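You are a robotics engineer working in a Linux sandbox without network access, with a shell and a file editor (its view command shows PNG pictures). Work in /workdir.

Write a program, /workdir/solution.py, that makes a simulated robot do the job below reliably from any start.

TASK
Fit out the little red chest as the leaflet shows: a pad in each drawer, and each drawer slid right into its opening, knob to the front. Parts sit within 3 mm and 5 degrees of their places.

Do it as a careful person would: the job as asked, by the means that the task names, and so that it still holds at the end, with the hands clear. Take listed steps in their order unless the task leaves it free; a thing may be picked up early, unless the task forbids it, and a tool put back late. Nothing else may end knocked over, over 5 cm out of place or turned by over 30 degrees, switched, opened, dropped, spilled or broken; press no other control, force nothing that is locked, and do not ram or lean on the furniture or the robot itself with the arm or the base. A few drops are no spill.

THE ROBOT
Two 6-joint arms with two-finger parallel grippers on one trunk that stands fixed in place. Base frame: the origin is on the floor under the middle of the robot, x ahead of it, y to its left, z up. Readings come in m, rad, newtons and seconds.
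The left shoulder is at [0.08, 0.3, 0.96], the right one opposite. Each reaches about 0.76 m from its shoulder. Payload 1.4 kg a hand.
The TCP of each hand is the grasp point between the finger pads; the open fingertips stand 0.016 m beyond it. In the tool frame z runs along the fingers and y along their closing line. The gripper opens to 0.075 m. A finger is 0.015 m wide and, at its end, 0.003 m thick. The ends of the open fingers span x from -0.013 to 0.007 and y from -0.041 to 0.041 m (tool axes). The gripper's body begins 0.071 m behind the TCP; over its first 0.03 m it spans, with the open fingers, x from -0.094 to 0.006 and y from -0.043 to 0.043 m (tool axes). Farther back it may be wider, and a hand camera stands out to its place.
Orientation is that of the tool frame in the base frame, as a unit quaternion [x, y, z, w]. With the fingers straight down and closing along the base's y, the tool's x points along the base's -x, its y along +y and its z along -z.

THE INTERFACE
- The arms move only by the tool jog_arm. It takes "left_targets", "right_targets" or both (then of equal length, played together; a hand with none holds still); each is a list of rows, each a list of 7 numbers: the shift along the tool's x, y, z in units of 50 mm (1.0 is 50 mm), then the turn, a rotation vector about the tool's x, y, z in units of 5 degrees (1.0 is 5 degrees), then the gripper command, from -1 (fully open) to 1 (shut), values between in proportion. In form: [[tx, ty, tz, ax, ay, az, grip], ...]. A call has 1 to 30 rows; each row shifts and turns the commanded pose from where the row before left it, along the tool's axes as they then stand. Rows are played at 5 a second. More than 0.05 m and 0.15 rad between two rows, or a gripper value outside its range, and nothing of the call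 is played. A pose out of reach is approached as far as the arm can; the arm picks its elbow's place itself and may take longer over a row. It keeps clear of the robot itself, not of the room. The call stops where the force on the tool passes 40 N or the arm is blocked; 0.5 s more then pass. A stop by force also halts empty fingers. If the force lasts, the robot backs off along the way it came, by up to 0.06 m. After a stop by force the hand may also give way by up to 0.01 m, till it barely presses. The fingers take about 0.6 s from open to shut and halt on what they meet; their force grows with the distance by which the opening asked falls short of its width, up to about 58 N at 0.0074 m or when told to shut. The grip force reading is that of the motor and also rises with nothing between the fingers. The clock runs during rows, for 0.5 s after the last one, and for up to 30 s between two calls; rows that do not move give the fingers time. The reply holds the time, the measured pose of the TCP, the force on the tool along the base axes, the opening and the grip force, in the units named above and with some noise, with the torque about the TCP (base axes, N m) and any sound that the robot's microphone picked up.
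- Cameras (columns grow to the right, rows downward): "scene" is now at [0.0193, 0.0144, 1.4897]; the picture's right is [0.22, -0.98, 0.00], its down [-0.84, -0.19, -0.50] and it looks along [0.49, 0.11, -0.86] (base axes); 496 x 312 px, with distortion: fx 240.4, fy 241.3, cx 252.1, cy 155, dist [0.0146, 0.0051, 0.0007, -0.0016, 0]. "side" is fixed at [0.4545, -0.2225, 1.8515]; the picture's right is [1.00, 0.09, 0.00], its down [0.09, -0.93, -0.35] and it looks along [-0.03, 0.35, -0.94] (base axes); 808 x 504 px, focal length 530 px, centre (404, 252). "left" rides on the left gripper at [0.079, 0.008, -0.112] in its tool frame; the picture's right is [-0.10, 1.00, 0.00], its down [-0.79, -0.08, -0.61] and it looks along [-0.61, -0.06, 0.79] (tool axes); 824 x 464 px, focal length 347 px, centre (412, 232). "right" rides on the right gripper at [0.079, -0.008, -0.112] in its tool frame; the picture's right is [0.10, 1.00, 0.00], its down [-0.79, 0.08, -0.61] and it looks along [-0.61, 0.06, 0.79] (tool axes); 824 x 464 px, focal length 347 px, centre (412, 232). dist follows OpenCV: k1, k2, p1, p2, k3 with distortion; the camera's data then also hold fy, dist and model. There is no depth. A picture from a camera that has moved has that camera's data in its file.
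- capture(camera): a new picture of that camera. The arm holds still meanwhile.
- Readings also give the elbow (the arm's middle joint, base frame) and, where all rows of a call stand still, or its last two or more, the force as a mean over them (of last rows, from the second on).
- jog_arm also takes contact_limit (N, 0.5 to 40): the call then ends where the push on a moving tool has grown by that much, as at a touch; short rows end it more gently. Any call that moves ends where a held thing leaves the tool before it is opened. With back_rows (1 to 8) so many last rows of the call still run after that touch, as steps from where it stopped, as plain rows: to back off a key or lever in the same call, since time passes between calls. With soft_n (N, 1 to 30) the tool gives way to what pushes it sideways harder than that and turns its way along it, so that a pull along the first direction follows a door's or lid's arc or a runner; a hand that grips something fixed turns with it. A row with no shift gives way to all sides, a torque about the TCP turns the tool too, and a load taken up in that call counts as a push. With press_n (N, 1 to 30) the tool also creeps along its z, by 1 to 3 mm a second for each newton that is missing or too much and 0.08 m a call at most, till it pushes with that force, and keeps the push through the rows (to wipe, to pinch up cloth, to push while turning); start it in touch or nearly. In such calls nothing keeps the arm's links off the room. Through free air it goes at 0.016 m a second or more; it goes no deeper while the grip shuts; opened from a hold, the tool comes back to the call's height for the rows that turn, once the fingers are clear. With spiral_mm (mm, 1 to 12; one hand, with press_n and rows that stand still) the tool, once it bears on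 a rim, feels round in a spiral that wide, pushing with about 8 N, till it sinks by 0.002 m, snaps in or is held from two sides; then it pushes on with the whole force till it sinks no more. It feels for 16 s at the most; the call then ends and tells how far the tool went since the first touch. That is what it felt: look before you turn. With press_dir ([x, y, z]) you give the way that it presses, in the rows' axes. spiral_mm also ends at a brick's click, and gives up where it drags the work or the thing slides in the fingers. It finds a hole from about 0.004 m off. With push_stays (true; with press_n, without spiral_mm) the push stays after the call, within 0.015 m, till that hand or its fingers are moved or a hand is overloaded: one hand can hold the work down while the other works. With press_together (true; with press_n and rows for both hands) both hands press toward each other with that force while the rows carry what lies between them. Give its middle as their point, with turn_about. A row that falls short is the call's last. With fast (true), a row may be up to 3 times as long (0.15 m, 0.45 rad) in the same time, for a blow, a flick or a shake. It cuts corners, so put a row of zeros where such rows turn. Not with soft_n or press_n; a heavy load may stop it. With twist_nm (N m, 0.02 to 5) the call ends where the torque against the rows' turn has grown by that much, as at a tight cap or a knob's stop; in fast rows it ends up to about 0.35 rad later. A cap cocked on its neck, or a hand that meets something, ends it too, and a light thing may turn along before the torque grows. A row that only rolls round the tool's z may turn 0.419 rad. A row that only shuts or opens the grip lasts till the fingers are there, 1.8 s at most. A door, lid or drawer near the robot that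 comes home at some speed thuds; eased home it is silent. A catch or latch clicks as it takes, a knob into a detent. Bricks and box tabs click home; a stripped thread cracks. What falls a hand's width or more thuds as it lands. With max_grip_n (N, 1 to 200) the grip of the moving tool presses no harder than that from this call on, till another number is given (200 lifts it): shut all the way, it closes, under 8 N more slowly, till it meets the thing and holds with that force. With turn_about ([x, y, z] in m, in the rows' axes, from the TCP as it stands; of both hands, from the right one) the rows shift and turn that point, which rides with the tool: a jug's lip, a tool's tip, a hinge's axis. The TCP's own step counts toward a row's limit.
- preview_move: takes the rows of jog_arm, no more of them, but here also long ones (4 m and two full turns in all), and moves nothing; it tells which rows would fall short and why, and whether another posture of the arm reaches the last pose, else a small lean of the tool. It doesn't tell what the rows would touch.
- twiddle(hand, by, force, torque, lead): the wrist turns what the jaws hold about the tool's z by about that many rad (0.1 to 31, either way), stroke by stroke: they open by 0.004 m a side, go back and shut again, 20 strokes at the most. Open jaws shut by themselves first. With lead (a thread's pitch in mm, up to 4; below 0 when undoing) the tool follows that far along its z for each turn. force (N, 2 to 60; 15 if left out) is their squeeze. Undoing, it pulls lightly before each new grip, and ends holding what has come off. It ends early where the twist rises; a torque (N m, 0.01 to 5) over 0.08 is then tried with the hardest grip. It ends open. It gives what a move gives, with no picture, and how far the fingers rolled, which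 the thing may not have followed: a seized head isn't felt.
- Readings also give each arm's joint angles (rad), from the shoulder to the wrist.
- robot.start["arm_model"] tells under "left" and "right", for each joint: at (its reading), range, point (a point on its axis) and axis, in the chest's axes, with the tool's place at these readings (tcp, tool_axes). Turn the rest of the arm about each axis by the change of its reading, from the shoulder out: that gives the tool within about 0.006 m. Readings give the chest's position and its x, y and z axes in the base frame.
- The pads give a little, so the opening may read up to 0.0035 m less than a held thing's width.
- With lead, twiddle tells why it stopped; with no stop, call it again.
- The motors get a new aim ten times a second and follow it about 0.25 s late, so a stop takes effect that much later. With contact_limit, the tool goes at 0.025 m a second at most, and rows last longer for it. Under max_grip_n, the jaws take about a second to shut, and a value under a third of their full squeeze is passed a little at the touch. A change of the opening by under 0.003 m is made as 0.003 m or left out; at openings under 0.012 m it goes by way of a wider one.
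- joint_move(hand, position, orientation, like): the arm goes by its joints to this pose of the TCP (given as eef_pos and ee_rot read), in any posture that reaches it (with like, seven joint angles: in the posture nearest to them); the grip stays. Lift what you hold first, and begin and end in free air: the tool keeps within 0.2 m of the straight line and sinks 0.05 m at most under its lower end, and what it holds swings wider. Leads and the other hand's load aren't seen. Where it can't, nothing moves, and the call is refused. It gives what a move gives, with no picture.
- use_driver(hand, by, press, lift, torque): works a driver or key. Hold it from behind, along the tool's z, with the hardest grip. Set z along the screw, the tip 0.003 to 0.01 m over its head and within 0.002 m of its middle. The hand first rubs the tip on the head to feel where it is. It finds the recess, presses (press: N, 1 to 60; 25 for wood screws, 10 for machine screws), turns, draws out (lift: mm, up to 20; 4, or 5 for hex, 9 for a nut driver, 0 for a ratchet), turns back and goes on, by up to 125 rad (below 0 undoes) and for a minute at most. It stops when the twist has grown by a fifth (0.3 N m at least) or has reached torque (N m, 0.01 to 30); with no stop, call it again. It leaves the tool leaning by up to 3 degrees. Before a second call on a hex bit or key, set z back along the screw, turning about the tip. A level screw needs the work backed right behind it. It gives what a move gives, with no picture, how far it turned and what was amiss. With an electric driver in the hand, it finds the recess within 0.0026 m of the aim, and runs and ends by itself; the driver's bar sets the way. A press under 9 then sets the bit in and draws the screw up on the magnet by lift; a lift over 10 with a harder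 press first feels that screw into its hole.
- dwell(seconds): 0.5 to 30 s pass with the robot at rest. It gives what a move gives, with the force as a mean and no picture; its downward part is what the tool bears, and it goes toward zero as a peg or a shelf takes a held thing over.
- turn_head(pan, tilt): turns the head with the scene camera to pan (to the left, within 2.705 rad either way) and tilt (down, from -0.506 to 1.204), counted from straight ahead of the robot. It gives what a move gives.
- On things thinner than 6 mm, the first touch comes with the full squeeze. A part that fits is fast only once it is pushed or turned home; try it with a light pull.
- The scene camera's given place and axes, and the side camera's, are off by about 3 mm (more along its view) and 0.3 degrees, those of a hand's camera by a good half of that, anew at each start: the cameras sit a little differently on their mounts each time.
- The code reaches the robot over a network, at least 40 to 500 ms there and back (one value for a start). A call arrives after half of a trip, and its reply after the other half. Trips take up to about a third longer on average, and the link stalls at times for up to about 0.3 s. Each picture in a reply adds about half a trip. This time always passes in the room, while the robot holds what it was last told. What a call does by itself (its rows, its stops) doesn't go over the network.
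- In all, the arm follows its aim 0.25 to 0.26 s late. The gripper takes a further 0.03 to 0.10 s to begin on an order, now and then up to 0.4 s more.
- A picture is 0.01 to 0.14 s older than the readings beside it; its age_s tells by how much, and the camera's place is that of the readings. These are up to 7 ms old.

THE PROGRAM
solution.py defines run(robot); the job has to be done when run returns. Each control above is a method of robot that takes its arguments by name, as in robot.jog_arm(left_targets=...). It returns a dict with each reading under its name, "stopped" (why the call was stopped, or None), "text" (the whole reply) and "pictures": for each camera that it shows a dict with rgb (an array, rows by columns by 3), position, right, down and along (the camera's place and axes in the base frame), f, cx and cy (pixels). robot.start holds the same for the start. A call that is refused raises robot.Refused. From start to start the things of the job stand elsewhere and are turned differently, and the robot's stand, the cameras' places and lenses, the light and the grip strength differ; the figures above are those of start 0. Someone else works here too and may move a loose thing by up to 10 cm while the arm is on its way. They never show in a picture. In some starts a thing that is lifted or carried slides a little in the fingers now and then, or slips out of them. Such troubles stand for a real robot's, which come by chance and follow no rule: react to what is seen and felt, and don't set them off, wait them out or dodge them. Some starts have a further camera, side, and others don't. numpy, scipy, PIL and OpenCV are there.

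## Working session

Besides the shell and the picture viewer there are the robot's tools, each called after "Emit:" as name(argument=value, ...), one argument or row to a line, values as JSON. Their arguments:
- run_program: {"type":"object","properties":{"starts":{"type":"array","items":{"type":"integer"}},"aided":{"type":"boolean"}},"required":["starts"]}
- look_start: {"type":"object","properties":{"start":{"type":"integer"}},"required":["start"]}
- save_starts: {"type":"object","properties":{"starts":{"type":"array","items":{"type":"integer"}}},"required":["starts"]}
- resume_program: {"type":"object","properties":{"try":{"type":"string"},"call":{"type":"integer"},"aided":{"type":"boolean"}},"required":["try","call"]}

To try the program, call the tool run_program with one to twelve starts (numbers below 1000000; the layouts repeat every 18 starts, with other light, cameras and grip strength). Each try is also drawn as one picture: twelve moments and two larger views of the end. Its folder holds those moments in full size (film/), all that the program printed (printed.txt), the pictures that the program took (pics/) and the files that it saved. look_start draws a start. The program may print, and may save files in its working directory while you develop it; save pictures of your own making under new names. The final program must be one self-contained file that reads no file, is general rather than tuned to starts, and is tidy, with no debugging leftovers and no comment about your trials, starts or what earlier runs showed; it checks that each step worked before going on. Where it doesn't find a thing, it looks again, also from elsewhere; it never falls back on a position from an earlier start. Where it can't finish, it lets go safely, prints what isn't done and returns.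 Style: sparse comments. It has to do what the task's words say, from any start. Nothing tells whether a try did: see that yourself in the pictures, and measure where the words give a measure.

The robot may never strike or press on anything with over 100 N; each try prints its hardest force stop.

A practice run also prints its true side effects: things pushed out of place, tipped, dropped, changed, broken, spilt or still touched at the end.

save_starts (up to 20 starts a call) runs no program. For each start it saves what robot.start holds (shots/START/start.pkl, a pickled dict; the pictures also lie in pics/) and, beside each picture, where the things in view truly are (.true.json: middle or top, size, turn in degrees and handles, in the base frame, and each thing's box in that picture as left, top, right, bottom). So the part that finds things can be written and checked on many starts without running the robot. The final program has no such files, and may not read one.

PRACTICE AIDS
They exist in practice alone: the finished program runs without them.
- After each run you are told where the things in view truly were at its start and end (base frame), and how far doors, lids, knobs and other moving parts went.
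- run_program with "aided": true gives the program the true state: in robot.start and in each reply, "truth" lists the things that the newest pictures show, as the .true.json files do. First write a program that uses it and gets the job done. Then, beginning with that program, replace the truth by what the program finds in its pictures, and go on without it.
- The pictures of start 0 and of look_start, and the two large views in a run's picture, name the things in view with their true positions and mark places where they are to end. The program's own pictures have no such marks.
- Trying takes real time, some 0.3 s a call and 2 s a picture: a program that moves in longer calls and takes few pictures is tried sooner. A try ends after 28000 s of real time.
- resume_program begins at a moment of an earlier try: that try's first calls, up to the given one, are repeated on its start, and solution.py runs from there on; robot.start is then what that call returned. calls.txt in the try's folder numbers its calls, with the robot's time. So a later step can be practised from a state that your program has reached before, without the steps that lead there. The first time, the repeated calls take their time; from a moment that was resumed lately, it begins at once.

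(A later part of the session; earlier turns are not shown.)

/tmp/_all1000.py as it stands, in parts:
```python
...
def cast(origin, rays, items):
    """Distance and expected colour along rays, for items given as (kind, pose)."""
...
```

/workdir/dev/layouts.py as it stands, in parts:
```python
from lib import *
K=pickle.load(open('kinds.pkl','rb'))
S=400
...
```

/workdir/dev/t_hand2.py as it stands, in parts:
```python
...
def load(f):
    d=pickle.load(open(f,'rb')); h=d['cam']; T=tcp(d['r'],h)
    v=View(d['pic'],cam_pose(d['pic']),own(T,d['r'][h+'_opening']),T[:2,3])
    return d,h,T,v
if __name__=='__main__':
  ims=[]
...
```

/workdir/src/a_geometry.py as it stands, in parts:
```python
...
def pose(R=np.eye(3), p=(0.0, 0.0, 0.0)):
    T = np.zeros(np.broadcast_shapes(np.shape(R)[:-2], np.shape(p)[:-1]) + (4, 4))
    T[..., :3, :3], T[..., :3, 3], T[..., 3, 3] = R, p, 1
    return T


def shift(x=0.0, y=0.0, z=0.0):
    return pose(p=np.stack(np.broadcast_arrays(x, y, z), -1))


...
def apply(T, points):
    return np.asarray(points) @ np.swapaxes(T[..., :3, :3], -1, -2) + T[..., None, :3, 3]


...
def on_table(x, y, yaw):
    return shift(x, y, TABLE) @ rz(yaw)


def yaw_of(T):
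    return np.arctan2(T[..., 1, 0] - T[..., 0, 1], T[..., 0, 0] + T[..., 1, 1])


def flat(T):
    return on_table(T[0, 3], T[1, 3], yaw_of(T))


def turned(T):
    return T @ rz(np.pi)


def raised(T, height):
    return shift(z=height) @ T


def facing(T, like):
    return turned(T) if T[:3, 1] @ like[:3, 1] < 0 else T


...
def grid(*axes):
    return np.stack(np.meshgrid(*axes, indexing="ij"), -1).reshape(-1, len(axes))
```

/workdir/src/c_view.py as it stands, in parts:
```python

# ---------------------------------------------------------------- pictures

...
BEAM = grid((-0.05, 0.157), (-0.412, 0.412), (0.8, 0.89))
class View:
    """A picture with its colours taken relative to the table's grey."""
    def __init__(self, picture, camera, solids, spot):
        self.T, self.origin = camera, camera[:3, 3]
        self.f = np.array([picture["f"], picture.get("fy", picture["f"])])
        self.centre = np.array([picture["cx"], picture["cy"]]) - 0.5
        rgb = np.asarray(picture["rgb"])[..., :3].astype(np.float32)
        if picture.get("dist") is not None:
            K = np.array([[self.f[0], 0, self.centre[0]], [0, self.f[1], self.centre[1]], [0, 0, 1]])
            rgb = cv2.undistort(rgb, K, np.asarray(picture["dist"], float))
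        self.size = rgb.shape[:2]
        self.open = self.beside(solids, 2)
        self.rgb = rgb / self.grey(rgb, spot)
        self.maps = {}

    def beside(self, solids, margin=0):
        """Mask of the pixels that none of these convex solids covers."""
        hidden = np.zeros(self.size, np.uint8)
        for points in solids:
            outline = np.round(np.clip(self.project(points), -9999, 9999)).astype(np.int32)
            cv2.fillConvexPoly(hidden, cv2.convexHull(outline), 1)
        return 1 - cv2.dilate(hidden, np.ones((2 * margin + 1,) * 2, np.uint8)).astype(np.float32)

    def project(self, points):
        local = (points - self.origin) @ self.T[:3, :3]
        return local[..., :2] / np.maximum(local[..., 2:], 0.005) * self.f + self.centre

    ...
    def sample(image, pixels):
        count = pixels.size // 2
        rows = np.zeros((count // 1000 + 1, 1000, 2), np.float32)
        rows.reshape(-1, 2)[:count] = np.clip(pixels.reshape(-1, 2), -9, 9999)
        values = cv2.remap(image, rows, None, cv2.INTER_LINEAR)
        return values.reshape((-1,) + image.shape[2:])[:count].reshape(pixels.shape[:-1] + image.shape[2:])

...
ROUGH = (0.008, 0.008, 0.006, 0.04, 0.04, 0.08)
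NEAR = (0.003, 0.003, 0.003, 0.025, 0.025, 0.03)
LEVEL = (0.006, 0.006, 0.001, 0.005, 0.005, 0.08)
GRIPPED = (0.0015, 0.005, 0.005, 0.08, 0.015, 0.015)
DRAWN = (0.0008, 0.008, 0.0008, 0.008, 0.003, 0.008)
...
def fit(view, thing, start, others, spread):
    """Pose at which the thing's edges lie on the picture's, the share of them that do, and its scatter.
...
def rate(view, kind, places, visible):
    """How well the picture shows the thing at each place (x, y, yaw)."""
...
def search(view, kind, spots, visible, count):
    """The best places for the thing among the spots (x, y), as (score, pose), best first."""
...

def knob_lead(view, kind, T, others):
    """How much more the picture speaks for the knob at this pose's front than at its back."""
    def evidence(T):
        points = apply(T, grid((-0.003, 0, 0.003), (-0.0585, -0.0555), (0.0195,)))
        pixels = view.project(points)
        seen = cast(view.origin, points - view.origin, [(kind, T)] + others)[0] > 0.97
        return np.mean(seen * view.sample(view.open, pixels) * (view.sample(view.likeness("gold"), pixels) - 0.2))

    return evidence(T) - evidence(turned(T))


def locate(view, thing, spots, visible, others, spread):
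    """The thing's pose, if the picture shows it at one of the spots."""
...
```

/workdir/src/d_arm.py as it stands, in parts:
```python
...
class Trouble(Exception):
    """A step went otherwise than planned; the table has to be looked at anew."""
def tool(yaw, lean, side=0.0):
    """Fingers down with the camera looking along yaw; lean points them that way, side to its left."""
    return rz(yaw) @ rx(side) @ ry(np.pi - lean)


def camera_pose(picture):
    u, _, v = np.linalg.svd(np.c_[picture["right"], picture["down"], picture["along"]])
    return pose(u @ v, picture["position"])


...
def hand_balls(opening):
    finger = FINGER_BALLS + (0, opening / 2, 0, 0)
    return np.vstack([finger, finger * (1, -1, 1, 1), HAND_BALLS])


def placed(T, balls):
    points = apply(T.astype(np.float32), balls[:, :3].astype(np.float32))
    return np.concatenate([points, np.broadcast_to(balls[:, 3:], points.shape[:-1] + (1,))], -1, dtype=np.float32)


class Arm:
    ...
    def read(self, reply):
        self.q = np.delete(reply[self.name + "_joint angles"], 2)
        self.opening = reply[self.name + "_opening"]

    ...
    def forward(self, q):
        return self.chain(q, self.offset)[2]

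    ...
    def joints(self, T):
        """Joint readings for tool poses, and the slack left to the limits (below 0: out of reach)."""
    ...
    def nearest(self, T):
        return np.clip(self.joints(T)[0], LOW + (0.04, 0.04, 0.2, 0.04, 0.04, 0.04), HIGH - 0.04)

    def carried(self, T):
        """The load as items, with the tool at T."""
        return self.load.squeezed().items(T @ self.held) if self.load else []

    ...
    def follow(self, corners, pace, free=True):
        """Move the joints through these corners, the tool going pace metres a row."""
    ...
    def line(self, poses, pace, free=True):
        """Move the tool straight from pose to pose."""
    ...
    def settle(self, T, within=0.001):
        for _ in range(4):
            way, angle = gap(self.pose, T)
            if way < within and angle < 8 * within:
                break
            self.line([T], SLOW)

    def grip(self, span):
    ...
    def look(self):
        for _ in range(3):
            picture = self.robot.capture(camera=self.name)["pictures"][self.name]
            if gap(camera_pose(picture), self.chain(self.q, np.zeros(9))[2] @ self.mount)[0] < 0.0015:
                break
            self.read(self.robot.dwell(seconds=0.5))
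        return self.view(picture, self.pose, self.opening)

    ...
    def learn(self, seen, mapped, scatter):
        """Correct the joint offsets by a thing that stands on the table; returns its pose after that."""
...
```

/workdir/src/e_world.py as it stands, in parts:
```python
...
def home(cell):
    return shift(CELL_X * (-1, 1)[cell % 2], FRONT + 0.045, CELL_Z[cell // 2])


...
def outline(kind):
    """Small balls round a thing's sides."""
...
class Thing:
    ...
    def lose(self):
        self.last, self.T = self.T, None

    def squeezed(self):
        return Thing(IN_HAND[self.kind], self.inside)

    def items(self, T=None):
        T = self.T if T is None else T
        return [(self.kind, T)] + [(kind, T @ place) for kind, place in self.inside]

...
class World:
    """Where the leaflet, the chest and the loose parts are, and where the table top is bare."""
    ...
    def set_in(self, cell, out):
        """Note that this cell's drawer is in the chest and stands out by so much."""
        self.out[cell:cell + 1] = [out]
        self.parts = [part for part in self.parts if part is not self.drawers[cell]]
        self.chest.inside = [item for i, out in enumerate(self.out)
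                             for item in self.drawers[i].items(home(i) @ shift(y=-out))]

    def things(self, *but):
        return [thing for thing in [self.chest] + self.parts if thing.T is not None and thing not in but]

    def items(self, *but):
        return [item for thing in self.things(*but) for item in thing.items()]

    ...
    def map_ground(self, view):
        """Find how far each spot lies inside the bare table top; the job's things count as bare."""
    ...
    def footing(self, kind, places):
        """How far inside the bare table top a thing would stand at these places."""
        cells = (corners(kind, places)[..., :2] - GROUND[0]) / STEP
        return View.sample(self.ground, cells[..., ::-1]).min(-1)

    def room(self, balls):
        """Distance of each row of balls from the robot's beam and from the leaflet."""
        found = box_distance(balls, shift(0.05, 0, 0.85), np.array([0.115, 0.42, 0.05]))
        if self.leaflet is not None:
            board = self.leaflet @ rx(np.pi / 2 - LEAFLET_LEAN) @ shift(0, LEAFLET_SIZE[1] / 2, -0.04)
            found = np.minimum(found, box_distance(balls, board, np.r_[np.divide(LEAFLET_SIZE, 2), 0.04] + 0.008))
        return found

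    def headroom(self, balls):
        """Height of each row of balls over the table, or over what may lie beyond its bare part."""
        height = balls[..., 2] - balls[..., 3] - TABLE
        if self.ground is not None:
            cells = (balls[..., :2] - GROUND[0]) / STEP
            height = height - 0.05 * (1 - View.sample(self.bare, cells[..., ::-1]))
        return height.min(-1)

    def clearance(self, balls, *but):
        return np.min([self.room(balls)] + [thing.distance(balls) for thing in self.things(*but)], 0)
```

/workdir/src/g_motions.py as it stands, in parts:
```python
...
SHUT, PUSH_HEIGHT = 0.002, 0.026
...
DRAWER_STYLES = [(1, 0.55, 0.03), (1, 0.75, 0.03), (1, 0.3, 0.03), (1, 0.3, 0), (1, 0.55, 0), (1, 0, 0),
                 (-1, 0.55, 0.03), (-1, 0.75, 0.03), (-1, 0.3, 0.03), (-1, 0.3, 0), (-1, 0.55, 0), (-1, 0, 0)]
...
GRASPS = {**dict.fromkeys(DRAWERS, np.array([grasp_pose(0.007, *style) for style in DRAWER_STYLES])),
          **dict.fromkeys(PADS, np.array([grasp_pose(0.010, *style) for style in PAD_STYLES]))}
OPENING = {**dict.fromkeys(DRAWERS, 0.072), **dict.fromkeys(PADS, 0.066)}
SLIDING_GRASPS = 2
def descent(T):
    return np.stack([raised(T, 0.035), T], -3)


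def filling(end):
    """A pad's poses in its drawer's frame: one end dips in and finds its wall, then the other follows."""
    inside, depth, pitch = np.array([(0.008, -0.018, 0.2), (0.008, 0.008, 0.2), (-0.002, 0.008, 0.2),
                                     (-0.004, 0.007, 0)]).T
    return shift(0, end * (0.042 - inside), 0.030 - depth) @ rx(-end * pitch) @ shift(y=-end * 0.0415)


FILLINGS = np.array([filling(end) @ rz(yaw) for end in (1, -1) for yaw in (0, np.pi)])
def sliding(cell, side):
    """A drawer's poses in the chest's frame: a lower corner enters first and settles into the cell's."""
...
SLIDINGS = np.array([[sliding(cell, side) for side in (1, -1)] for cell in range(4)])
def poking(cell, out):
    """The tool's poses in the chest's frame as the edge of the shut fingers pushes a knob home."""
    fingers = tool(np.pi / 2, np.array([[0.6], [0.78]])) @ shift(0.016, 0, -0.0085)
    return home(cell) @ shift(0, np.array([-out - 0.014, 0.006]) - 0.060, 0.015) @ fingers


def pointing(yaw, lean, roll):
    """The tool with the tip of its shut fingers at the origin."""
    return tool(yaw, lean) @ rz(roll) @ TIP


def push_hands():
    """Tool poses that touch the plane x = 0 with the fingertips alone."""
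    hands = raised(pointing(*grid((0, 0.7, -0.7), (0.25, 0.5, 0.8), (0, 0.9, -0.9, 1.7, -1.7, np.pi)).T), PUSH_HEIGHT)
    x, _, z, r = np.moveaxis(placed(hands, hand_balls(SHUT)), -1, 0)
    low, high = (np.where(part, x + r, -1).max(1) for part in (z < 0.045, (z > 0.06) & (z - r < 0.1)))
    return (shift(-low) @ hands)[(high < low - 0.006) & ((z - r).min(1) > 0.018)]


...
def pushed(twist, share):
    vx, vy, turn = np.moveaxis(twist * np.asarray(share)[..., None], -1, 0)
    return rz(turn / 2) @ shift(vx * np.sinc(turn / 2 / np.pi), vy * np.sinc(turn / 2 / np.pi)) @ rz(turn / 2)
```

```bash
cd /workdir; sed -i 's/(0.25, 0.5, 0.8), (0, 0.9/(0.25, 0.5, 0.78), (0, 0.9/; s/high < low - 0.006/high < low - 0.001/' src/g_motions.py
git mv 2>/dev/null; mv src/g_motions.py src/f_motions.py; rm src/f_observer.py
cat > src/g_observer.py <<'E'


# ---------------------------------------------------------------- getting about and looking

HEAD = ((0.0, 1.05), (0.55, 1.0), (-0.55, 1.0), (0.0, 0.8))
STANDS = grid(np.arange(-0.04, 0.13, 0.02), (0, -0.04, 0.04, -0.08, 0.08), (0.02, 0.04, 0.06, 0.09, 0.13),
              (0, -0.25, 0.25))
MOUTHS = np.vstack([apply(home(cell), grid((-0.012, 0, 0.012), [-0.045], (0.012, 0.02))) for cell in range(4)])
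CROSS = np.vstack([grid([0], [FRONT], np.linspace(0.025, 0.08, 8)), grid(np.linspace(-0.05, 0.05, 12), [FRONT], [0.0535])])


class Observer:
    """Keeps the map of the table, and moves the hands through it."""

    def __init__(self, robot):
        self.robot, self.world = robot, World()
        self.arms, self.busy = [Arm(robot, name) for name in SIDE], None
        self.front_known = False

    def space(self, arm, q):
        """Clearance of the arm and its load at each row of joint readings."""
        balls = arm.balls(q, arm.opening)
        if arm.load:
            balls = np.concatenate([balls, placed(arm.forward(q) @ arm.held, outline(arm.load.kind))], -2)
        return np.minimum(self.world.clearance(balls), self.world.headroom(balls))

    def travel(self, arm, goal):
        """Take the arm to these joint readings by a clear way, with its load kept low."""
        if self.busy not in (None, arm):
            self.park(self.busy)
        self.busy = arm
        ends = arm.forward(np.array([arm.q, goal]))
        routes = []
        for height in TABLE + np.array([0.0, 0.06, 0.08, 0.11, 0.14, 0.19, 0.26, 0.34]):
            first, last = arm.nearest(raised(ends, np.maximum(height - ends[:, 2, 3], 0)))
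            middle = arm.forward((first + last) / 2)
            outward = (middle[:3, 3] - arm.base) * (1, 1, 0)
            for share in (0, -0.12, -0.25, -0.4, 0.12, 0.25):
                routes.append([arm.q, first, arm.nearest(pose(p=share * outward) @ middle), last, goal])
        routes = np.array(routes)
        q = np.concatenate([np.linspace(routes[:, i], routes[:, i + 1], n, axis=1)
                            for i, n in enumerate((6, 20, 20, 6))], 1)
        space, poses = np.array([self.space(arm, row) for row in q]), arm.forward(q)
        way, angle = gap(poses[:, :-1], poses[:, 1:])
        wanted = np.minimum(*[space[0, i] + 0.15 * gap(poses, poses[0, i])[0] for i in (0, -1)]).clip(0, 0.028)
        toll = 1 + (np.maximum(wanted - space, 0) / 0.003) ** 2 + 20 * bool(arm.load) * (poses[..., 2, 3] - TABLE)
        cost = ((way + 0.05 * angle) * toll[:, 1:]).sum(1)
        cost[space.min(1) < min(0.006, space[0, 0] - 0.002, space[0, -1] - 0.002)] = np.inf
        if cost.min() == np.inf:
            raise Trouble(f"no clear way for the {arm.name} arm")
        _, first, middle, last, _ = routes[cost.argmin()]
        for corners in ([first], [middle, last], [goal]):
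            if abs(corners[-1] - arm.q).max() > 0.02:
                arm.follow(corners, STEADY if arm.load else FAST)

    def park(self, arm):
        self.travel(arm, PARK)
        arm.park()
        self.busy = None

    def head_view(self, pan, tilt):
        self.robot.turn_head(pan=pan, tilt=tilt)
        picture = self.robot.capture(camera="scene")["pictures"]["scene"]
        return View(picture, camera_pose(picture), [BEAM] + (self.busy.solids() if self.busy else []), (0.45, 0))

    def in_view(self, view, thing):
        """The share of the thing's top that the picture can show."""
        shape = SHAPES[thing.kind]
        points = apply(thing.T, grid(*np.linspace(-shape.half, shape.half, 5).T, [shape.height]))
        clear = cast(view.origin, points - view.origin, self.world.items(thing))[0] > 1
        return np.mean(clear * view.sample(view.open, view.project(points)))

    def review(self, view):
        """Check each thing that the head can see against the map; returns those that are gone."""
        gone = []
        for thing in self.world.things():
            if self.in_view(view, thing) > 0.7:
                T, support, _ = fit(view, thing, flat(thing.T), self.world.items(thing), LEVEL)
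                place = np.array([[*T[:2, 3], yaw_of(T)]])
                if support + rate(view, thing.kind, place, view.open)[0] < 0.8:
                    gone.append(thing)
                elif np.any(np.array(gap(T, thing.T)) > (0.006, 0.08)):
                    thing.T = flat(T)
        for thing in gone:
            thing.lose()
        return gone

    def find(self, view, spread):
        """Look for all that is missing from the map in this picture; returns whether some still is."""
        world = self.world
        for thing in [world.chest] + world.parts:
            if thing.T is None:
                solids = [corners(other.kind, other.T) for other in world.things()]
                if world.leaflet is not None and thing is not world.chest:
                    solids.append(corners("leaflet", world.leaflet))
                T = locate(view, thing, world.spots(), view.open * view.beside(solids), world.items(), spread)
                if T is not None:
                    thing.T = flat(T if thing.last is None else facing(T, thing.last))
                    if thing.kind in DRAWERS and knob_lead(view, thing, world.items(thing)) < -0.1:
                        thing.T = turned(thing.T)
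        return any(thing.T is None for thing in [world.chest] + world.parts)

    def survey(self):
        """Bring the map up to date, looking from elsewhere for what the head doesn't show at once."""
        world = self.world
        if self.busy:
            self.park(self.busy)
        for angles in HEAD:
            view = self.head_view(*angles)
            if world.leaflet is None:
                spots = grid(np.arange(0.4, 1.0, 0.025), np.arange(-0.6, 0.6, 0.025))
                found = search(view, "leaflet", spots, view.open, 2)
                world.leaflet = found[0][1] if found and found[0][0] > 0.45 else None
            if angles == HEAD[0]:
                self.review(view)
                overview = view
            if not self.find(view, LEVEL):
                break
        if world.ground is None and world.things():
            world.map_ground(overview)

    def viewpoint(self, arm, near, points, hidden_by):
        """Cost and joint readings of the place by the tool pose near that best shows these points."""
        back, aside, up, lean = STANDS.T
        steps = apply(rz(np.arctan2(-near[0, 1], near[1, 1])), np.c_[-back, aside, up])
        poses = pose(p=steps) @ near @ ry(-lean)
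        q, slack = arm.joints(poses)
        window = arm.window(round(arm.opening, 2))
        local = apply(inv(poses), points)
        shown = window.sample(window.open, window.project(local))
        cost = 1.5 * np.linalg.norm(local.mean(1) - window.origin, axis=1) + 1.2 * gap(poses, near)[0] + abs(lean) / 4
        best = np.argsort(cost - shown.mean(1) + 9 * (slack < 0.04))[:150]
        best = best[(slack[best] > 0.04) & (self.space(arm, q[best]) > 0.014)][:60]
        for i in best:
            eye = (poses[i] @ arm.mount)[:3, 3]
            cost[i] -= np.mean(shown[i] * (cast(eye, points - eye, hidden_by + arm.carried(poses[i]))[0] > 0.99))
        return min(((cost[i], q[i]) for i in best), key=lambda option: option[0], default=(np.inf, None))

    def measure(self, arm, view, thing):
        """Set the thing's pose, and the arm's offsets, by this picture from the hand."""
        others = self.world.items(thing) + arm.carried(arm.pose)
        spots = thing.T[:2, 3] + grid(*[np.linspace(-0.04, 0.04, 11)] * 2)
        starts = [thing.T] + [facing(T, thing.T) for _, T in search(view, thing.kind, spots, view.open, 2)]
        T, support, scatter = max((fit(view, thing, T, others, ROUGH) for T in starts), key=lambda f: f[1])
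        if support < 0.3:
            raise Trouble(f"the {thing.kind} part isn't where it was")
        thing.T = arm.learn(T, flat(thing.T), scatter)
        view.move(arm.pose @ arm.mount)

    def inspect(self, arm, thing, near):
        """Measure a thing with the hand close to where it is going to work on it."""
        points = apply(thing.T, SHAPES[thing.kind].edge[::9])
        cost, q = self.viewpoint(arm, near, points, self.world.items(thing))
        if q is None:
            raise Trouble(f"the {arm.name} hand can't get a look at the {thing.kind} part")
        self.travel(arm, q)
        view = arm.look()
        self.measure(arm, view, thing)
        return view

    def find_front(self):
        """Look at one of the chest's long faces from close by, to tell its front from its back."""
        chest, options = self.world.chest, []
        for arm, T, yaw in itertools.product(self.arms, (chest.T, turned(chest.T)), (0, 0.6, -0.6, 1.0, -1.0)):
            near = T @ shift(0, FRONT, 0.05) @ rz(np.pi / 2 + yaw) @ shift(-0.06) @ tool(0, 0.3)
            points = apply(T, MOUTHS + (0, 0.008, 0))
            options.append((*self.viewpoint(arm, near, points, [("chest", T)] + self.world.items(chest)), arm, T))
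        cost, q, arm, T = min(options, key=lambda option: option[0])
        if q is None:
            raise Trouble("no hand can get a look at the chest")
        self.travel(arm, q)
        view, chest.T = arm.look(), turned(T)
        self.measure(arm, view, chest)
        pixels = [view.project(apply(turned(chest.T), points)) for points in (MOUTHS, CROSS)]
        mouths, cross = (np.log(view.sample(view.rgb, p)[view.sample(view.open, p) > 0.99] + 0.03) for p in pixels)
        contrast = np.median(abs(mouths - np.median(cross, 0)).max(1))
        if contrast > 0.2:
            chest.T = turned(chest.T)
            self.measure(arm, view, chest)
        self.front_known = True
E
cat > src/h_handler.py <<'E'


# ---------------------------------------------------------------- handling

class Handler(Observer):
    """The single actions. Each measures first, checks what it did, and raises Trouble if that is amiss."""

    def reach(self, arm, T):
        q, slack = arm.joints(T)
        if slack < 0:
            raise Trouble(f"out of the {arm.name} arm's reach")
        self.travel(arm, q)

    def holding(self, arm):
        return abs(arm.opening - 2 * SHAPES[IN_HAND[arm.load.kind]].half[0]) < 0.009

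    def regard(self, arm, view):
        """Find the load between the fingers anew, as it may have slid."""
        T, support, _ = fit(view, arm.load.squeezed(), arm.pose @ arm.held, self.world.items(), GRIPPED)
        if support < 0.25 or not self.holding(arm):
            raise Trouble(f"the {arm.load.kind} part isn't held as it should be")
        arm.held = inv(arm.pose) @ T

    def release(self, arm, T):
        """Open the fingers; their load is then taken to be at T."""
        thing, arm.load = arm.load, None
        arm.grip(OPENING[thing.kind] - 0.004)
        thing.T = T

    def withdraw(self, arm):
        arm.follow([arm.nearest(raised(arm.pose, 0.04))], SLOW)

    def pick(self, arm, thing, grasp):
        arm.grip(OPENING[thing.kind])
        view = self.inspect(arm, thing, thing.T @ grasp)
        if thing.kind in DRAWERS and knob_lead(view, thing, self.world.items(thing)) < -0.15:
            thing.T = turned(thing.T)
            raise Trouble(f"the {thing.kind} drawer's knob is at its other end")
        above, at = descent(thing.T @ grasp)
        if self.world.clearance(placed(at, hand_balls(arm.opening)), thing) < 0.001:
            raise Trouble(f"no room for the fingers at the {thing.kind} part")
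        self.reach(arm, above)
        arm.line([at], SLOW)
        if gap(arm.pose, at)[0] > 0.009:
            raise Trouble(f"the fingers met something at the {thing.kind} part")
        arm.settle(at, 0.002)
        held = inv(arm.pose) @ thing.T
        arm.grip(0.0)
        arm.load, arm.held = thing, held
        thing.lose()
        if not self.holding(arm):
            raise Trouble(f"the fingers missed the {thing.kind} part")
        arm.line([above], SLOW)
        self.regard(arm, arm.look())

    def put(self, arm, place):
        self.reach(arm, raised(place, 0.03) @ inv(arm.held))
        self.regard(arm, arm.look())
        arm.line([raised(place, 0.008) @ inv(arm.held)], SLOW)
        arm.line([raised(place, -0.001) @ inv(arm.held)], CREEP, False)
        self.release(arm, flat(arm.pose @ arm.held))
        self.withdraw(arm)

    def drag(self, arm, thing, hand, place):
        """Draw a part over the table with the fingertips on it."""
        arm.grip(SHUT)
        self.inspect(arm, thing, thing.T @ shift(z=0.04) @ hand)
        start, end = thing.T @ hand, pose(p=place[:3, 3] - flat(thing.T)[:3, 3]) @ thing.T @ hand
        self.reach(arm, raised(start, 0.045))
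        arm.line([raised(start, 0.004)], SLOW)
        arm.line([raised(start, -0.005)], CREEP, False)
        thing.last, thing.T = place, None
        arm.line([raised(end, -0.005)], 2 * CREEP, False)
        arm.line([raised(arm.pose, 0.008)], CREEP, False)
        self.withdraw(arm)

    def push(self, arm, stroke, hand, count):
        """Push the chest low down at one spot, the fingertips following that spot as it turns."""
        chest = self.world.chest
        arm.grip(SHUT)
        yaw = np.arctan2(*(chest.T[:3, 3] - arm.base)[1::-1])
        self.inspect(arm, chest, pose(p=chest.T[:3, 3]) @ rz(yaw) @ shift(-0.09, 0, 0.07) @ tool(0, 0.3))
        states = chest.T @ pushed(PUSH_TWISTS[stroke], np.linspace(0, count, 4 * count + 1))
        frames = states @ PUSH_FRAMES[stroke]
        self.reach(arm, frames[0] @ shift(-0.016) @ hand)
        arm.line([frames[0] @ shift(-0.002) @ hand], SLOW)
        chest.T = states[len(states) // 2]
        arm.line(frames @ shift(0.002) @ hand, 2 * CREEP, False)
        chest.T = states[-1]
        arm.line([frames[-1] @ shift(-0.018) @ hand], SLOW)

    def fill(self, arm, drawer, filling):
        """Set the held pad into the drawer, and see that it lies on the drawer's floor."""
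        pad = arm.load
        self.regard(arm, self.inspect(arm, drawer, drawer.T @ filling[0] @ inv(arm.held)))
        self.reach(arm, drawer.T @ filling[0] @ inv(arm.held))
        self.regard(arm, arm.look())
        path = drawer.T @ filling @ inv(arm.held)
        arm.settle(path[0], 0.002)
        arm.line(path[1:2], SLOW)
        arm.settle(path[1], 0.002)
        arm.line(path[2:], CREEP, False)
        self.release(arm, None)
        self.withdraw(arm)
        drawer.inside = [(pad.kind, IN_DRAWER)]
        self.world.parts.remove(pad)
        view = self.inspect(arm, drawer, path[-1])
        seat = drawer.T @ IN_DRAWER
        T, support, _ = fit(view, pad, seat, self.world.items(drawer) + [(drawer.kind, drawer.T)], NEAR)

    def slide(self, arm, cell, sliding):
        """Slide the held drawer more than half way into its cell."""
        world, chest = self.world, self.world.chest
        self.regard(arm, self.inspect(arm, chest, chest.T @ sliding[0] @ inv(arm.held)))
        self.reach(arm, chest.T @ sliding[0] @ inv(arm.held))
        for stage in (slice(1, 2), slice(2, 6), slice(6, 8)):
            view = arm.look()
            self.regard(arm, view)
            T, support, _ = fit(view, chest, chest.T, arm.carried(arm.pose), NEAR)
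            chest.T = T
            path = chest.T @ sliding[stage] @ inv(arm.held)
            arm.line(path, CREEP, False)
            if stage.start == 1:
                arm.settle(path[0])
        self.release(arm, None)
        world.set_in(cell, 0.038)
        arm.line([raised(arm.pose, 0.012), pose(p=0.03 * UP - 0.02 * chest.T[:3, 1]) @ arm.pose], SLOW)

    def gauge(self, arm, cell, near):
        """Measure how far the drawers in the chest stand out."""
        world, chest = self.world, self.world.chest
        view = self.inspect(arm, chest, near)
        for i, drawer in enumerate(world.drawers[:len(world.out)]):
            others = [item for item in chest.items() if item[0] not in (drawer.kind, *PADS)]
            T, support, _ = fit(view, drawer, chest.T @ home(i) @ shift(y=-world.out[i]), others, DRAWN)
            if support > 0.3:
                world.set_in(i, -(inv(chest.T @ home(i)) @ T)[1, 3])

    def poke(self, arm, cell, style):
        """Push a drawer home by its knob."""
        world, chest = self.world, self.world.chest
        arm.grip(SHUT)
        self.gauge(arm, cell, chest.T @ poking(cell, world.out[cell])[style, 0])
        start, end = chest.T @ poking(cell, world.out[cell])[style]
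        self.reach(arm, start)
        arm.settle(start)
        arm.line([end], 1.5 * CREEP, False)
        world.set_in(cell, 0.0)
        arm.line([pose(p=-0.025 * chest.T[:3, 1]) @ end], SLOW)
        self.gauge(arm, cell, arm.pose)
E
cat > src/i_fitter.py <<'E'


# ---------------------------------------------------------------- planning

BLOCKED = 2.5


def cheapest(cost):
    return np.unravel_index(np.argmin(cost), cost.shape)


def bulk(path, opening):
    return placed(path, hand_balls(opening)).reshape(-1, 4)


class Fitter(Handler):
    """Chooses the next action from the map alone, so that it can go on from whatever has happened."""

    def __init__(self, robot):
        super().__init__(robot)
        self.reserved = []
        self.random = np.random.default_rng(0)

    def crowding(self, balls, *but):
        """Cost of each row of balls for the parts that are in its way, or nearly."""
        cost = np.zeros(balls.shape[:-2])
        for thing in self.world.things(*but):
            distance = thing.distance(balls)
            cost += np.where(distance > 0.004, 40 * np.maximum(0.014 - distance, 0),
                             np.inf if thing is self.world.chest else BLOCKED)
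        return cost

    def effort(self, paths, opening, *but, margin=0.0):
        """Cost, for each arm, of each path of tool poses; infinite where that arm can't follow it."""
        cost = np.full((2,) + paths.shape[:-3], np.inf)
        for arm, own in zip(self.arms, cost):
            q, slack = arm.joints(paths)
            good = slack.min(-1) > 0.04 + 5 * margin
            if good.any():
                balls = arm.balls(q[good], opening).reshape(good.sum(), -1, 4)
                free = (self.world.room(balls) > 0.01 + margin) & (self.world.headroom(balls) > 0.003)
                strain = 3 * np.maximum(0.22 - slack.min(-1)[good], 0)
                own[good] = np.where(free, strain + self.crowding(balls, *but), np.inf)
        return cost

    def grasping(self, thing, places):
        """Cost of each grasp of the thing at each place, for each arm."""
        cost = self.effort(descent(places[:, None] @ GRASPS[thing.kind]), OPENING[thing.kind], thing)
        return cost + 0.03 * (np.arange(cost.shape[-1]) % 6)

    def spacing(self, thing, places, solids):
        """Distance of the thing at each place from these balls, seen from above."""
        points = apply(places, grid(*np.linspace(-SHAPES[thing.kind].half, SHAPES[thing.kind].half, 4).T, [0]))
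        balls = np.vstack([np.zeros((1, 4)), *solids])
        balls = balls[balls[:, 2] - balls[:, 3] < TABLE + 0.045]
        distance, index = cKDTree(balls[:, :2]).query(points[..., :2])
        return (distance - balls[index, 3]).min(-1)

    def berths(self, thing, places):
        """Cost of leaving the thing at each place."""
        world = self.world
        others = [placed(other.T, outline(other.kind)) for other in world.things(thing)]
        space = np.minimum(self.spacing(thing, places, others + self.reserved[-1:]), world.footing(thing.kind, places))
        good = (space > 0.02) & (world.room(placed(places, outline(thing.kind))) > 0.035)
        unwelcome = self.spacing(thing, places, self.reserved) < 0.025
        return np.where(good, 15 * np.maximum(0.045 - space, 0) + 1.2 * unwelcome, np.inf)

    def places(self, thing):
        places = grid(np.arange(0.24, 0.64, 0.035), np.arange(-0.5, 0.5, 0.035), np.arange(12) * np.pi / 6)
        places = on_table(*(places + self.random.uniform(-0.5, 0.5, places.shape) * (0.02, 0.02, 0.5)).T)
        return places[self.berths(thing, places) < np.inf]

    def dragging(self, thing):
        """Places to which the thing can be dragged, with the cost for each arm and hand pose."""
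        angle, length = grid(np.arange(16) * np.pi / 8, (0.03, 0.05, 0.075, 0.1, 0.13, 0.16, 0.2)).T
        steps = shift(length * np.cos(angle), length * np.sin(angle))
        top = 0.022 if thing.kind in PADS else 0.025 if thing.inside else 0.003
        leans = (0.35, 0.65, 0.95, 1.2) if thing.kind in PADS else (0.35, 0.65)
        hands = np.concatenate([
            pose(p=thing.T[:3, 3] + UP * (top + 0.001))
            @ pointing(np.arctan2(*(thing.T[:3, 3] - arm.base)[1::-1]), *grid(leans, (0, 1.57, -1.57)).T)
            for arm in self.arms])
        paths = np.stack(np.broadcast_arrays(raised(hands, 0.045), hands, steps[:, None] @ hands), 2)
        ways = pose(p=steps[:, None, :3, 3] * np.linspace(0.2, 1, 8)[:, None]) @ thing.T
        swept = placed(ways, outline(thing.kind)).reshape(len(ways), -1, 4)
        cost = self.crowding(swept, thing) + 6 * length + np.where(self.world.room(swept) > 0.004, 0, np.inf)
        return steps @ thing.T, inv(thing.T) @ hands, cost[:, None] + self.effort(paths, SHUT, thing), swept

    def make_room(self, balls, *but):
        """Move one part out of the way of these balls; returns whether there was one."""
        self.reserved.append(balls)
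        for part in self.world.things(self.world.chest, *but):
            if part.distance(balls) <= 0.004:
                if len(self.reserved) > 5:
                    raise Trouble("the parts block each other")
                self.bring(part, rest=lambda grasps: 0 * grasps[0, :, 0])
                return True
        return False

    def bring(self, thing, goal=np.inf, rest=lambda grasps: np.inf):
        """Take the next step towards holding the thing by a grasp that the goal allows, or leaving it at rest.

        goal is the cost of going on with each arm and grasp; rest gives that of each place.
        Returns the arm and the grasp's number once the thing is held in such a way.
        """
        now = self.grasping(thing, thing.T[None])[:, 0]
        holding, places = np.broadcast_to(goal, now.shape), None
        if (now + goal).min() > 1.3:
            dragged, hands, drags, swept = self.dragging(thing)
            places = np.concatenate([dragged, self.places(thing)])
            grasps = self.grasping(thing, places)
            grasps[grasps >= BLOCKED] = np.inf
            berths = self.berths(thing, places) + 1.5 * gap(places, thing.T)[0]
            for _ in range(3):
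                lying = berths + np.minimum(rest(grasps), 1 + (grasps + holding[:, None]).min((0, 2)))
                holding = np.minimum(goal, (grasps + lying[:, None]).min(1))
            drags = drags + 1.0 + lying[:len(dragged), None]
            if drags.min() < (now + holding).min():
                a, p, h = cheapest(drags)
                if not self.make_room(np.vstack([swept[p], bulk(thing.T @ hands[h], SHUT)]), thing):
                    self.drag(self.arms[a], thing, hands[h], dragged[p])
                return None
        a, g = cheapest(now + holding)
        if (now + holding)[a, g] == np.inf:
            raise Trouble(f"no way to handle the {thing.kind} part")
        grasp = GRASPS[thing.kind][g]
        if self.make_room(bulk(descent(thing.T @ grasp), OPENING[thing.kind]), thing):
            return None
        self.pick(self.arms[a], thing, grasp)
        if holding[a, g] == np.broadcast_to(goal, now.shape)[a, g]:
            return a, g
        self.put(self.arms[a], places[np.argmin(grasps[a, :, g] + lying)])
        return None

    def supply(self, cell):
        """Work towards a pad in this cell's drawer."""
        drawer = self.world.drawers[cell]
        rivals = [other for other, kind in zip(self.world.drawers, PADS) if kind == PADS[cell] and not other.inside]
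        pad = min((part for part in self.world.parts if part.kind == PADS[cell]),
                  key=lambda part: sum(gap(part.T, other.T)[0] * (1 if other is drawer else -1) for other in rivals))
        paths = drawer.T @ FILLINGS[:, [0, 1, 3]] @ GRASPS[pad.kind][:, None, None]
        cost = self.effort(paths, 0.06, drawer, pad)
        if cost.min() > 0.7:
            self.bring(drawer, rest=lambda grasps: 3 * np.sort(grasps, 2)[..., :4].mean(2).min(0))
        elif held := self.bring(pad, np.where(cost < BLOCKED, cost, np.inf).min(2)):
            self.fill(self.arms[held[0]], drawer, FILLINGS[cost[held].argmin()])

    def access(self, chests, cell, margin=0.0):
        """Cost of sliding this cell's drawer into the chest at these poses, by arm, pose, grasp and side."""
        world = self.world
        ways = chests[:, None, None] @ SLIDINGS[cell][:, [0, 4, 7]]
        paths = ways[:, None] @ GRASPS["teal"][:SLIDING_GRASPS, None, None]
        but = world.chest, world.drawers[cell]
        cost = self.effort(paths, 0.068, *but, margin=margin)
        pokes = self.effort(chests[:, None, None] @ poking(cell, 0.04), SHUT, *world.things(), margin=margin)
        return cost + pokes.min((0, 2))[:, None, None]

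    def corridor(self, chest):
        return placed(chest, grid(np.linspace(-0.07, 0.07, 8), np.linspace(-0.18, -0.05, 8), [0.02], [0.01]))

    def turn_chest(self, cell):
        """Search for pushes after which the chest's front can be reached, and make the first."""
        world, chest = self.world, self.world.chest
        parts = world.things(chest)

        def final(states, margin):
            """Cost of the chest staying at these poses."""
            cost = np.max([self.access(states, c, margin).min((0, 2, 3)) for c in range(cell, 4)], 0)
            return np.minimum(cost, 1.5) + np.where(cost < np.inf, 0, np.inf)

        def standing(states):
            return (world.footing("chest", states) > 0.015) & (world.room(placed(states, outline("chest"))) > 0.012)

        def hit(balls):
            return np.stack([part.distance(balls) <= 0.004 for part in parts], -1)

        goals = on_table(*grid(np.arange(0.26, 0.64, 0.03), np.arange(-0.4, 0.4, 0.03), np.arange(24) * np.pi / 12).T)
        goals = goals[standing(goals)]
        entries = goals[:, None] @ np.array([SLIDINGS[c, 0, i] for c in (0, 3) for i in (0, 7)]) @ GRASPS["teal"][0]
        goals = goals[np.any([arm.joints(entries)[1].min(1) > 0.1 for arm in self.arms], 0)]
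        goals = goals[world.room(self.corridor(goals)) > 0.035]
        if not len(goals):
            raise Trouble("no place for the chest")
        goals = cKDTree(np.c_[goals[:, :2, 3] / 0.035, goals[:, :2, 0] / 0.45])

        moves = pushed(PUSH_TWISTS, 1.0)
        hands = np.stack([PUSH_FRAMES @ shift(-0.016), moves @ PUSH_FRAMES], 1)[:, None] @ PUSH_HANDS[:, None]
        beam, best = [(0.0, chest.T, [], np.zeros(len(parts), bool))], (np.inf, None)
        for _ in range(12):
            grown = []
            for cost, state, plan, moved in beam:
                after = state @ moves
                efforts = self.effort(state @ hands, SHUT, *world.things(), margin=0.004)
                for stroke in np.flatnonzero(standing(after) & (efforts.min((0, 2)) < np.inf)):
                    a, h = cheapest(efforts[:, stroke])
                    going_on = bool(plan) and plan[-1][0] == stroke and efforts[plan[-1][1], stroke, plan[-1][2]] < 1
                    a, h = plan[-1][1:3] if going_on else (a, h)
                    balls = np.vstack([bulk(state @ hands[stroke, h], SHUT),
                                       placed(after[stroke], outline("chest") + (0, 0, 0, 0.006))])
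                    now = moved | hit(balls)
                    price = (0.4 if going_on else 1.0) + efforts[a, stroke, h] + 1.2 * (now.sum() - moved.sum())
                    grown.append((cost + price, after[stroke], plan + [(stroke, a, h, balls)], now))
            if not grown:
                break
            states = np.array([node[1] for node in grown])
            costs = np.array([node[0] for node in grown])
            to_go = goals.query(np.c_[states[:, :2, 3] / 0.035, states[:, :2, 0] / 0.45])[0]
            for i in [i for i in np.argsort(costs) if to_go[i] < 0.8 and costs[i] < best[0]][:25]:
                total = costs[i] + 2 * final(states[i, None], 0.008)[0]
                if total < best[0]:
                    best = total, grown[i]
            beam, taken = [], set()
            for i in np.argsort(costs + 0.9 * to_go):
                key = tuple(np.round(np.r_[states[i, :2, 3] / 0.02, yaw_of(states[i]) / 0.2]))
                if key not in taken and len(beam) < 14 and costs[i] + 0.4 * to_go[i] + 0.4 < best[0]:
                    beam.append(grown[i])
                    taken.add(key)
        if best[1] is None:
            raise Trouble("no way to push the chest round")
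        _, state, plan, _ = best[1]
        count = 1 + (len(plan) > 1 and plan[1][:3] == plan[0][:3])
        self.reserved += [np.vstack([self.corridor(state)] + [step[3] for step in plan])]
        if not self.make_room(np.vstack([step[3] for step in plan[:count]])):
            stroke, a, h, _ = plan[0]
            self.push(self.arms[a], stroke, PUSH_HANDS[h], count)

    def install(self, cell):
        """Work towards this cell's drawer being in the chest."""
        world, chest, drawer = self.world, self.world.chest, self.world.drawers[cell]
        cost = self.access(chest.T[None], cell)[:, 0]
        if cost.min() == np.inf:
            return self.turn_chest(cell)
        self.reserved.append(self.corridor(chest.T))
        a, g, side = cheapest(cost)
        way = chest.T @ SLIDINGS[cell, side]
        if self.make_room(np.vstack([bulk(way @ GRASPS[drawer.kind][g], 0.068),
                                     *placed(way, outline(drawer.kind) + (0, 0, 0, 0.006))]), drawer):
            return
        goal = np.full((2, len(DRAWER_STYLES)), np.inf)
        goal[:, :SLIDING_GRASPS] = np.where(cost < BLOCKED, cost, np.inf).min(2)
        if held := self.bring(drawer, goal):
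            self.slide(self.arms[held[0]], cell, SLIDINGS[cell, cost[held].argmin()])

    def close(self, cell):
        world = self.world
        paths = world.chest.T @ poking(cell, world.out[cell])
        cost = self.effort(paths, SHUT, world.chest)
        a, style = cheapest(cost)
        if cost.min() == np.inf:
            self.turn_chest(cell)
        elif not self.make_room(bulk(paths[style], SHUT)):
            self.poke(self.arms[a], cell, style)

    def advance(self):
        """Do the next thing that the job needs; returns False when nothing is left."""
        world, cell = self.world, len(self.world.out)
        self.reserved = []
        if world.out and max(world.out) > 0.0015:
            self.close(int(np.argmax(world.out)))
        elif cell == 4:
            return False
        elif not self.front_known:
            self.find_front()
        elif not world.drawers[cell].inside:
            if self.access(world.chest.T[None], cell).min() < np.inf:
                self.reserved.append(self.corridor(world.chest.T))
            self.reserved.append(np.zeros((0, 4)))
            self.supply(cell)
        else:
            self.install(cell)
        return True
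E
python - <<'E'
p='/workdir/src/c_view.py'; s=open(p).read()
s=s.replace('''        self.T, self.origin = camera, camera[:3, 3]
        self.f =''','''        self.move(camera)
        self.f =''')
s=s.replace('''    def beside(self, solids''','''    def move(self, camera):
        self.T, self.origin = camera, camera[:3, 3]

    def beside(self, solids''')
s=s.replace('''def knob_lead(view, kind, T, others):
    """How much more the picture speaks for the knob at this pose's front than at its back."""''','''def knob_lead(view, drawer, others):
    """How much more the picture speaks for the knob at the drawer's front than at its back."""''')
s=s.replace("[(kind, T)] + others)[0] > 0.97","drawer.items(T) + others)[0] > 0.97")
s=s.replace("return evidence(T) - evidence(turned(T))","return evidence(drawer.T) - evidence(turned(drawer.T))")
open(p,'w').write(s)
E
cat > dev/t_plan.py <<'E'
# offline test of the planner: true layouts, actions succeed as planned (pushes with noise)
from lib import *
import lib
K=pickle.load(open('kinds.pkl','rb'))
class Rob:
    def __init__(s,n):
        s.start=pickle.load(open(f'../shots/{n}/start.pkl','rb')); s.pic=pickle.load(open(glob.glob(f'../runs/00[67]_start{n}/shot01.pkl')[0],'rb'))['pic']
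    def turn_head(s,**k): pass
    def capture(s,camera): return {'pictures':{'scene':s.pic}}
def xy(T): return '(%d,%d,%d)'%(T[0,3]*100,T[1,3]*100,np.degrees(yaw_of(T)))
class Dry(Fitter):
    def say(s,t): s.acts.append(t); s.frames.append([(t.kind,t.T.copy()) for t in s.world.things()])
    def pick(s,arm,thing,grasp): arm.load,arm.held=thing,inv(grasp); thing.lose()
    def put(s,arm,place): t=arm.load; t.T=place; arm.load=None; s.say(f'{arm.name[0]}:{t.kind}>{xy(place)}')
    def drag(s,arm,t,hand,place): t.T=place@rz(s.rng.normal()*0.1); s.say(f'{arm.name[0]}:DRAG {t.kind}>{xy(place)}')
    def push(s,arm,stroke,hand,count):
        c=s.world.chest; c.T=c.T@pushed(PUSH_TWISTS[stroke]*(1+s.rng.normal(size=3)*0.15),float(count)); s.say(f'{arm.name[0]}:PUSH{stroke}x{count}>{xy(c.T)}')
    def fill(s,arm,d,f): d.inside=[(arm.load.kind,IN_DRAWER)]; s.world.parts.remove(arm.load); arm.load=None; s.say(arm.name[0]+':fill')
    def slide(s,arm,cell,sl): arm.load=None; s.world.set_in(cell,0.038); s.say(arm.name[0]+':slide')
    def poke(s,arm,cell,style): s.world.set_in(cell,0.0)
def dry(n,seed=0,jolt=False):
    f=Dry(Rob(n)); f.acts=[]; f.frames=[]; f.rng=np.random.default_rng(seed); w=f.world; f.survey(); f.front_known=True
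    for t in w.things():
        k,G=min([x for x in K[n] if x[0]==t.kind],key=lambda x:gap(x[1],t.T)[0]); t.T=facing(t.T,G)
    if jolt:
        for _ in range(200):
            t=w.chest if f.rng.random()<0.5 else w.parts[f.rng.integers(8)]; a=f.rng.uniform(0,6.28); T=shift(0.085*np.cos(a),0.085*np.sin(a))@t.T
            b=placed(T,outline(t.kind))
            if w.clearance(b,t)>0.012 and w.footing(t.kind,T[None])[0]>0.005: t.T=T; f.acts.append(f'[{t.kind} jolted {xy(T)}]'); break
    t0=time.time(); ok=False; err=0
    for i in range(45):
        try:
            if not f.advance(): ok=True; break
        except Trouble as e:
            f.acts.append(f'!{e}'); err+=1
            if err>2: break
    print(n,'OK' if ok else 'FAIL','%.0fs'%(time.time()-t0),len(f.acts),' '.join(f.acts),flush=True)
    return f
if __name__=='__main__':
    a=sys.argv[1:]; seed=0
    if a and a[0].startswith('s'): seed=int(a.pop(0)[1:])
    for n in map(int,a) if a else range(18): dry(n,seed*100+n,seed>0)
E
cd dev; timeout 550 python t_plan.py 13 16 2 12 0 1
```

```text
13 FAIL 6s 9 r:fill l:yellow>(40,16,-88) l:yellow>(43,16,-88) l:yellow>(46,16,-88) l:yellow>(49,16,-88) l:yellow>(52,16,-88) !the parts block each other !the parts block each other !the parts block each other
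16 OK 4s 13 r:fill r:slide l:fill l:yellow>(42,13,-10) r:slide r:cream>(49,-17,-156) r:fill r:pink>(30,-11,30) r:slide l:cream>(51,23,-170) l:fill l:purple>(31,20,-21) r:slide
2 OK 6s 17 r:fill l:pink>(47,-10,-66) r:slide l:fill l:pink>(50,-10,-66) l:pink>(53,-10,-66) l:cream>(59,-17,-86) l:pink>(56,-10,-66) l:cream>(62,-17,-86) l:pink>(59,-10,-66) l:yellow>(38,16,-51) r:slide r:fill r:slide l:fill l:purple>(33,20,11) r:slide
12 FAIL 10s 12 r:teal>(27,-8,163) r:fill l:PUSH3x1>(38,2,-27) l:cream>(40,-12,-148) r:teal>(37,-28,-170) r:slide r:black>(33,-26,13) l:fill l:cream>(43,-12,-148) !the parts block each other !the parts block each other !the parts block each other
0 FAIL 1s 3 !no way to handle the black part !no way to handle the black part !no way to handle the black part
1 OK 7s 20 r:fill r:PUSH5x1>(52,13,109) l:PUSH14x2>(53,10,156) r:PUSH3x1>(54,12,178) l:black>(54,24,-96) l:black>(57,24,-96) l:black>(60,24,-96) l:black>(63,24,-96) l:black>(66,24,-96) r:teal>(37,-17,-158) l:slide l:fill r:yellow>(34,16,-167) l:slide r:fill l:PUSH14x1>(56,11,-157) l:pink>(33,-4,167) l:slide l:fill l:slide/tmp/_all1000.py:1398: RuntimeWarning: invalid value encountered in multiply
  self.bring(part, rest=lambda grasps: 0 * grasps[0, :, 0])
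```

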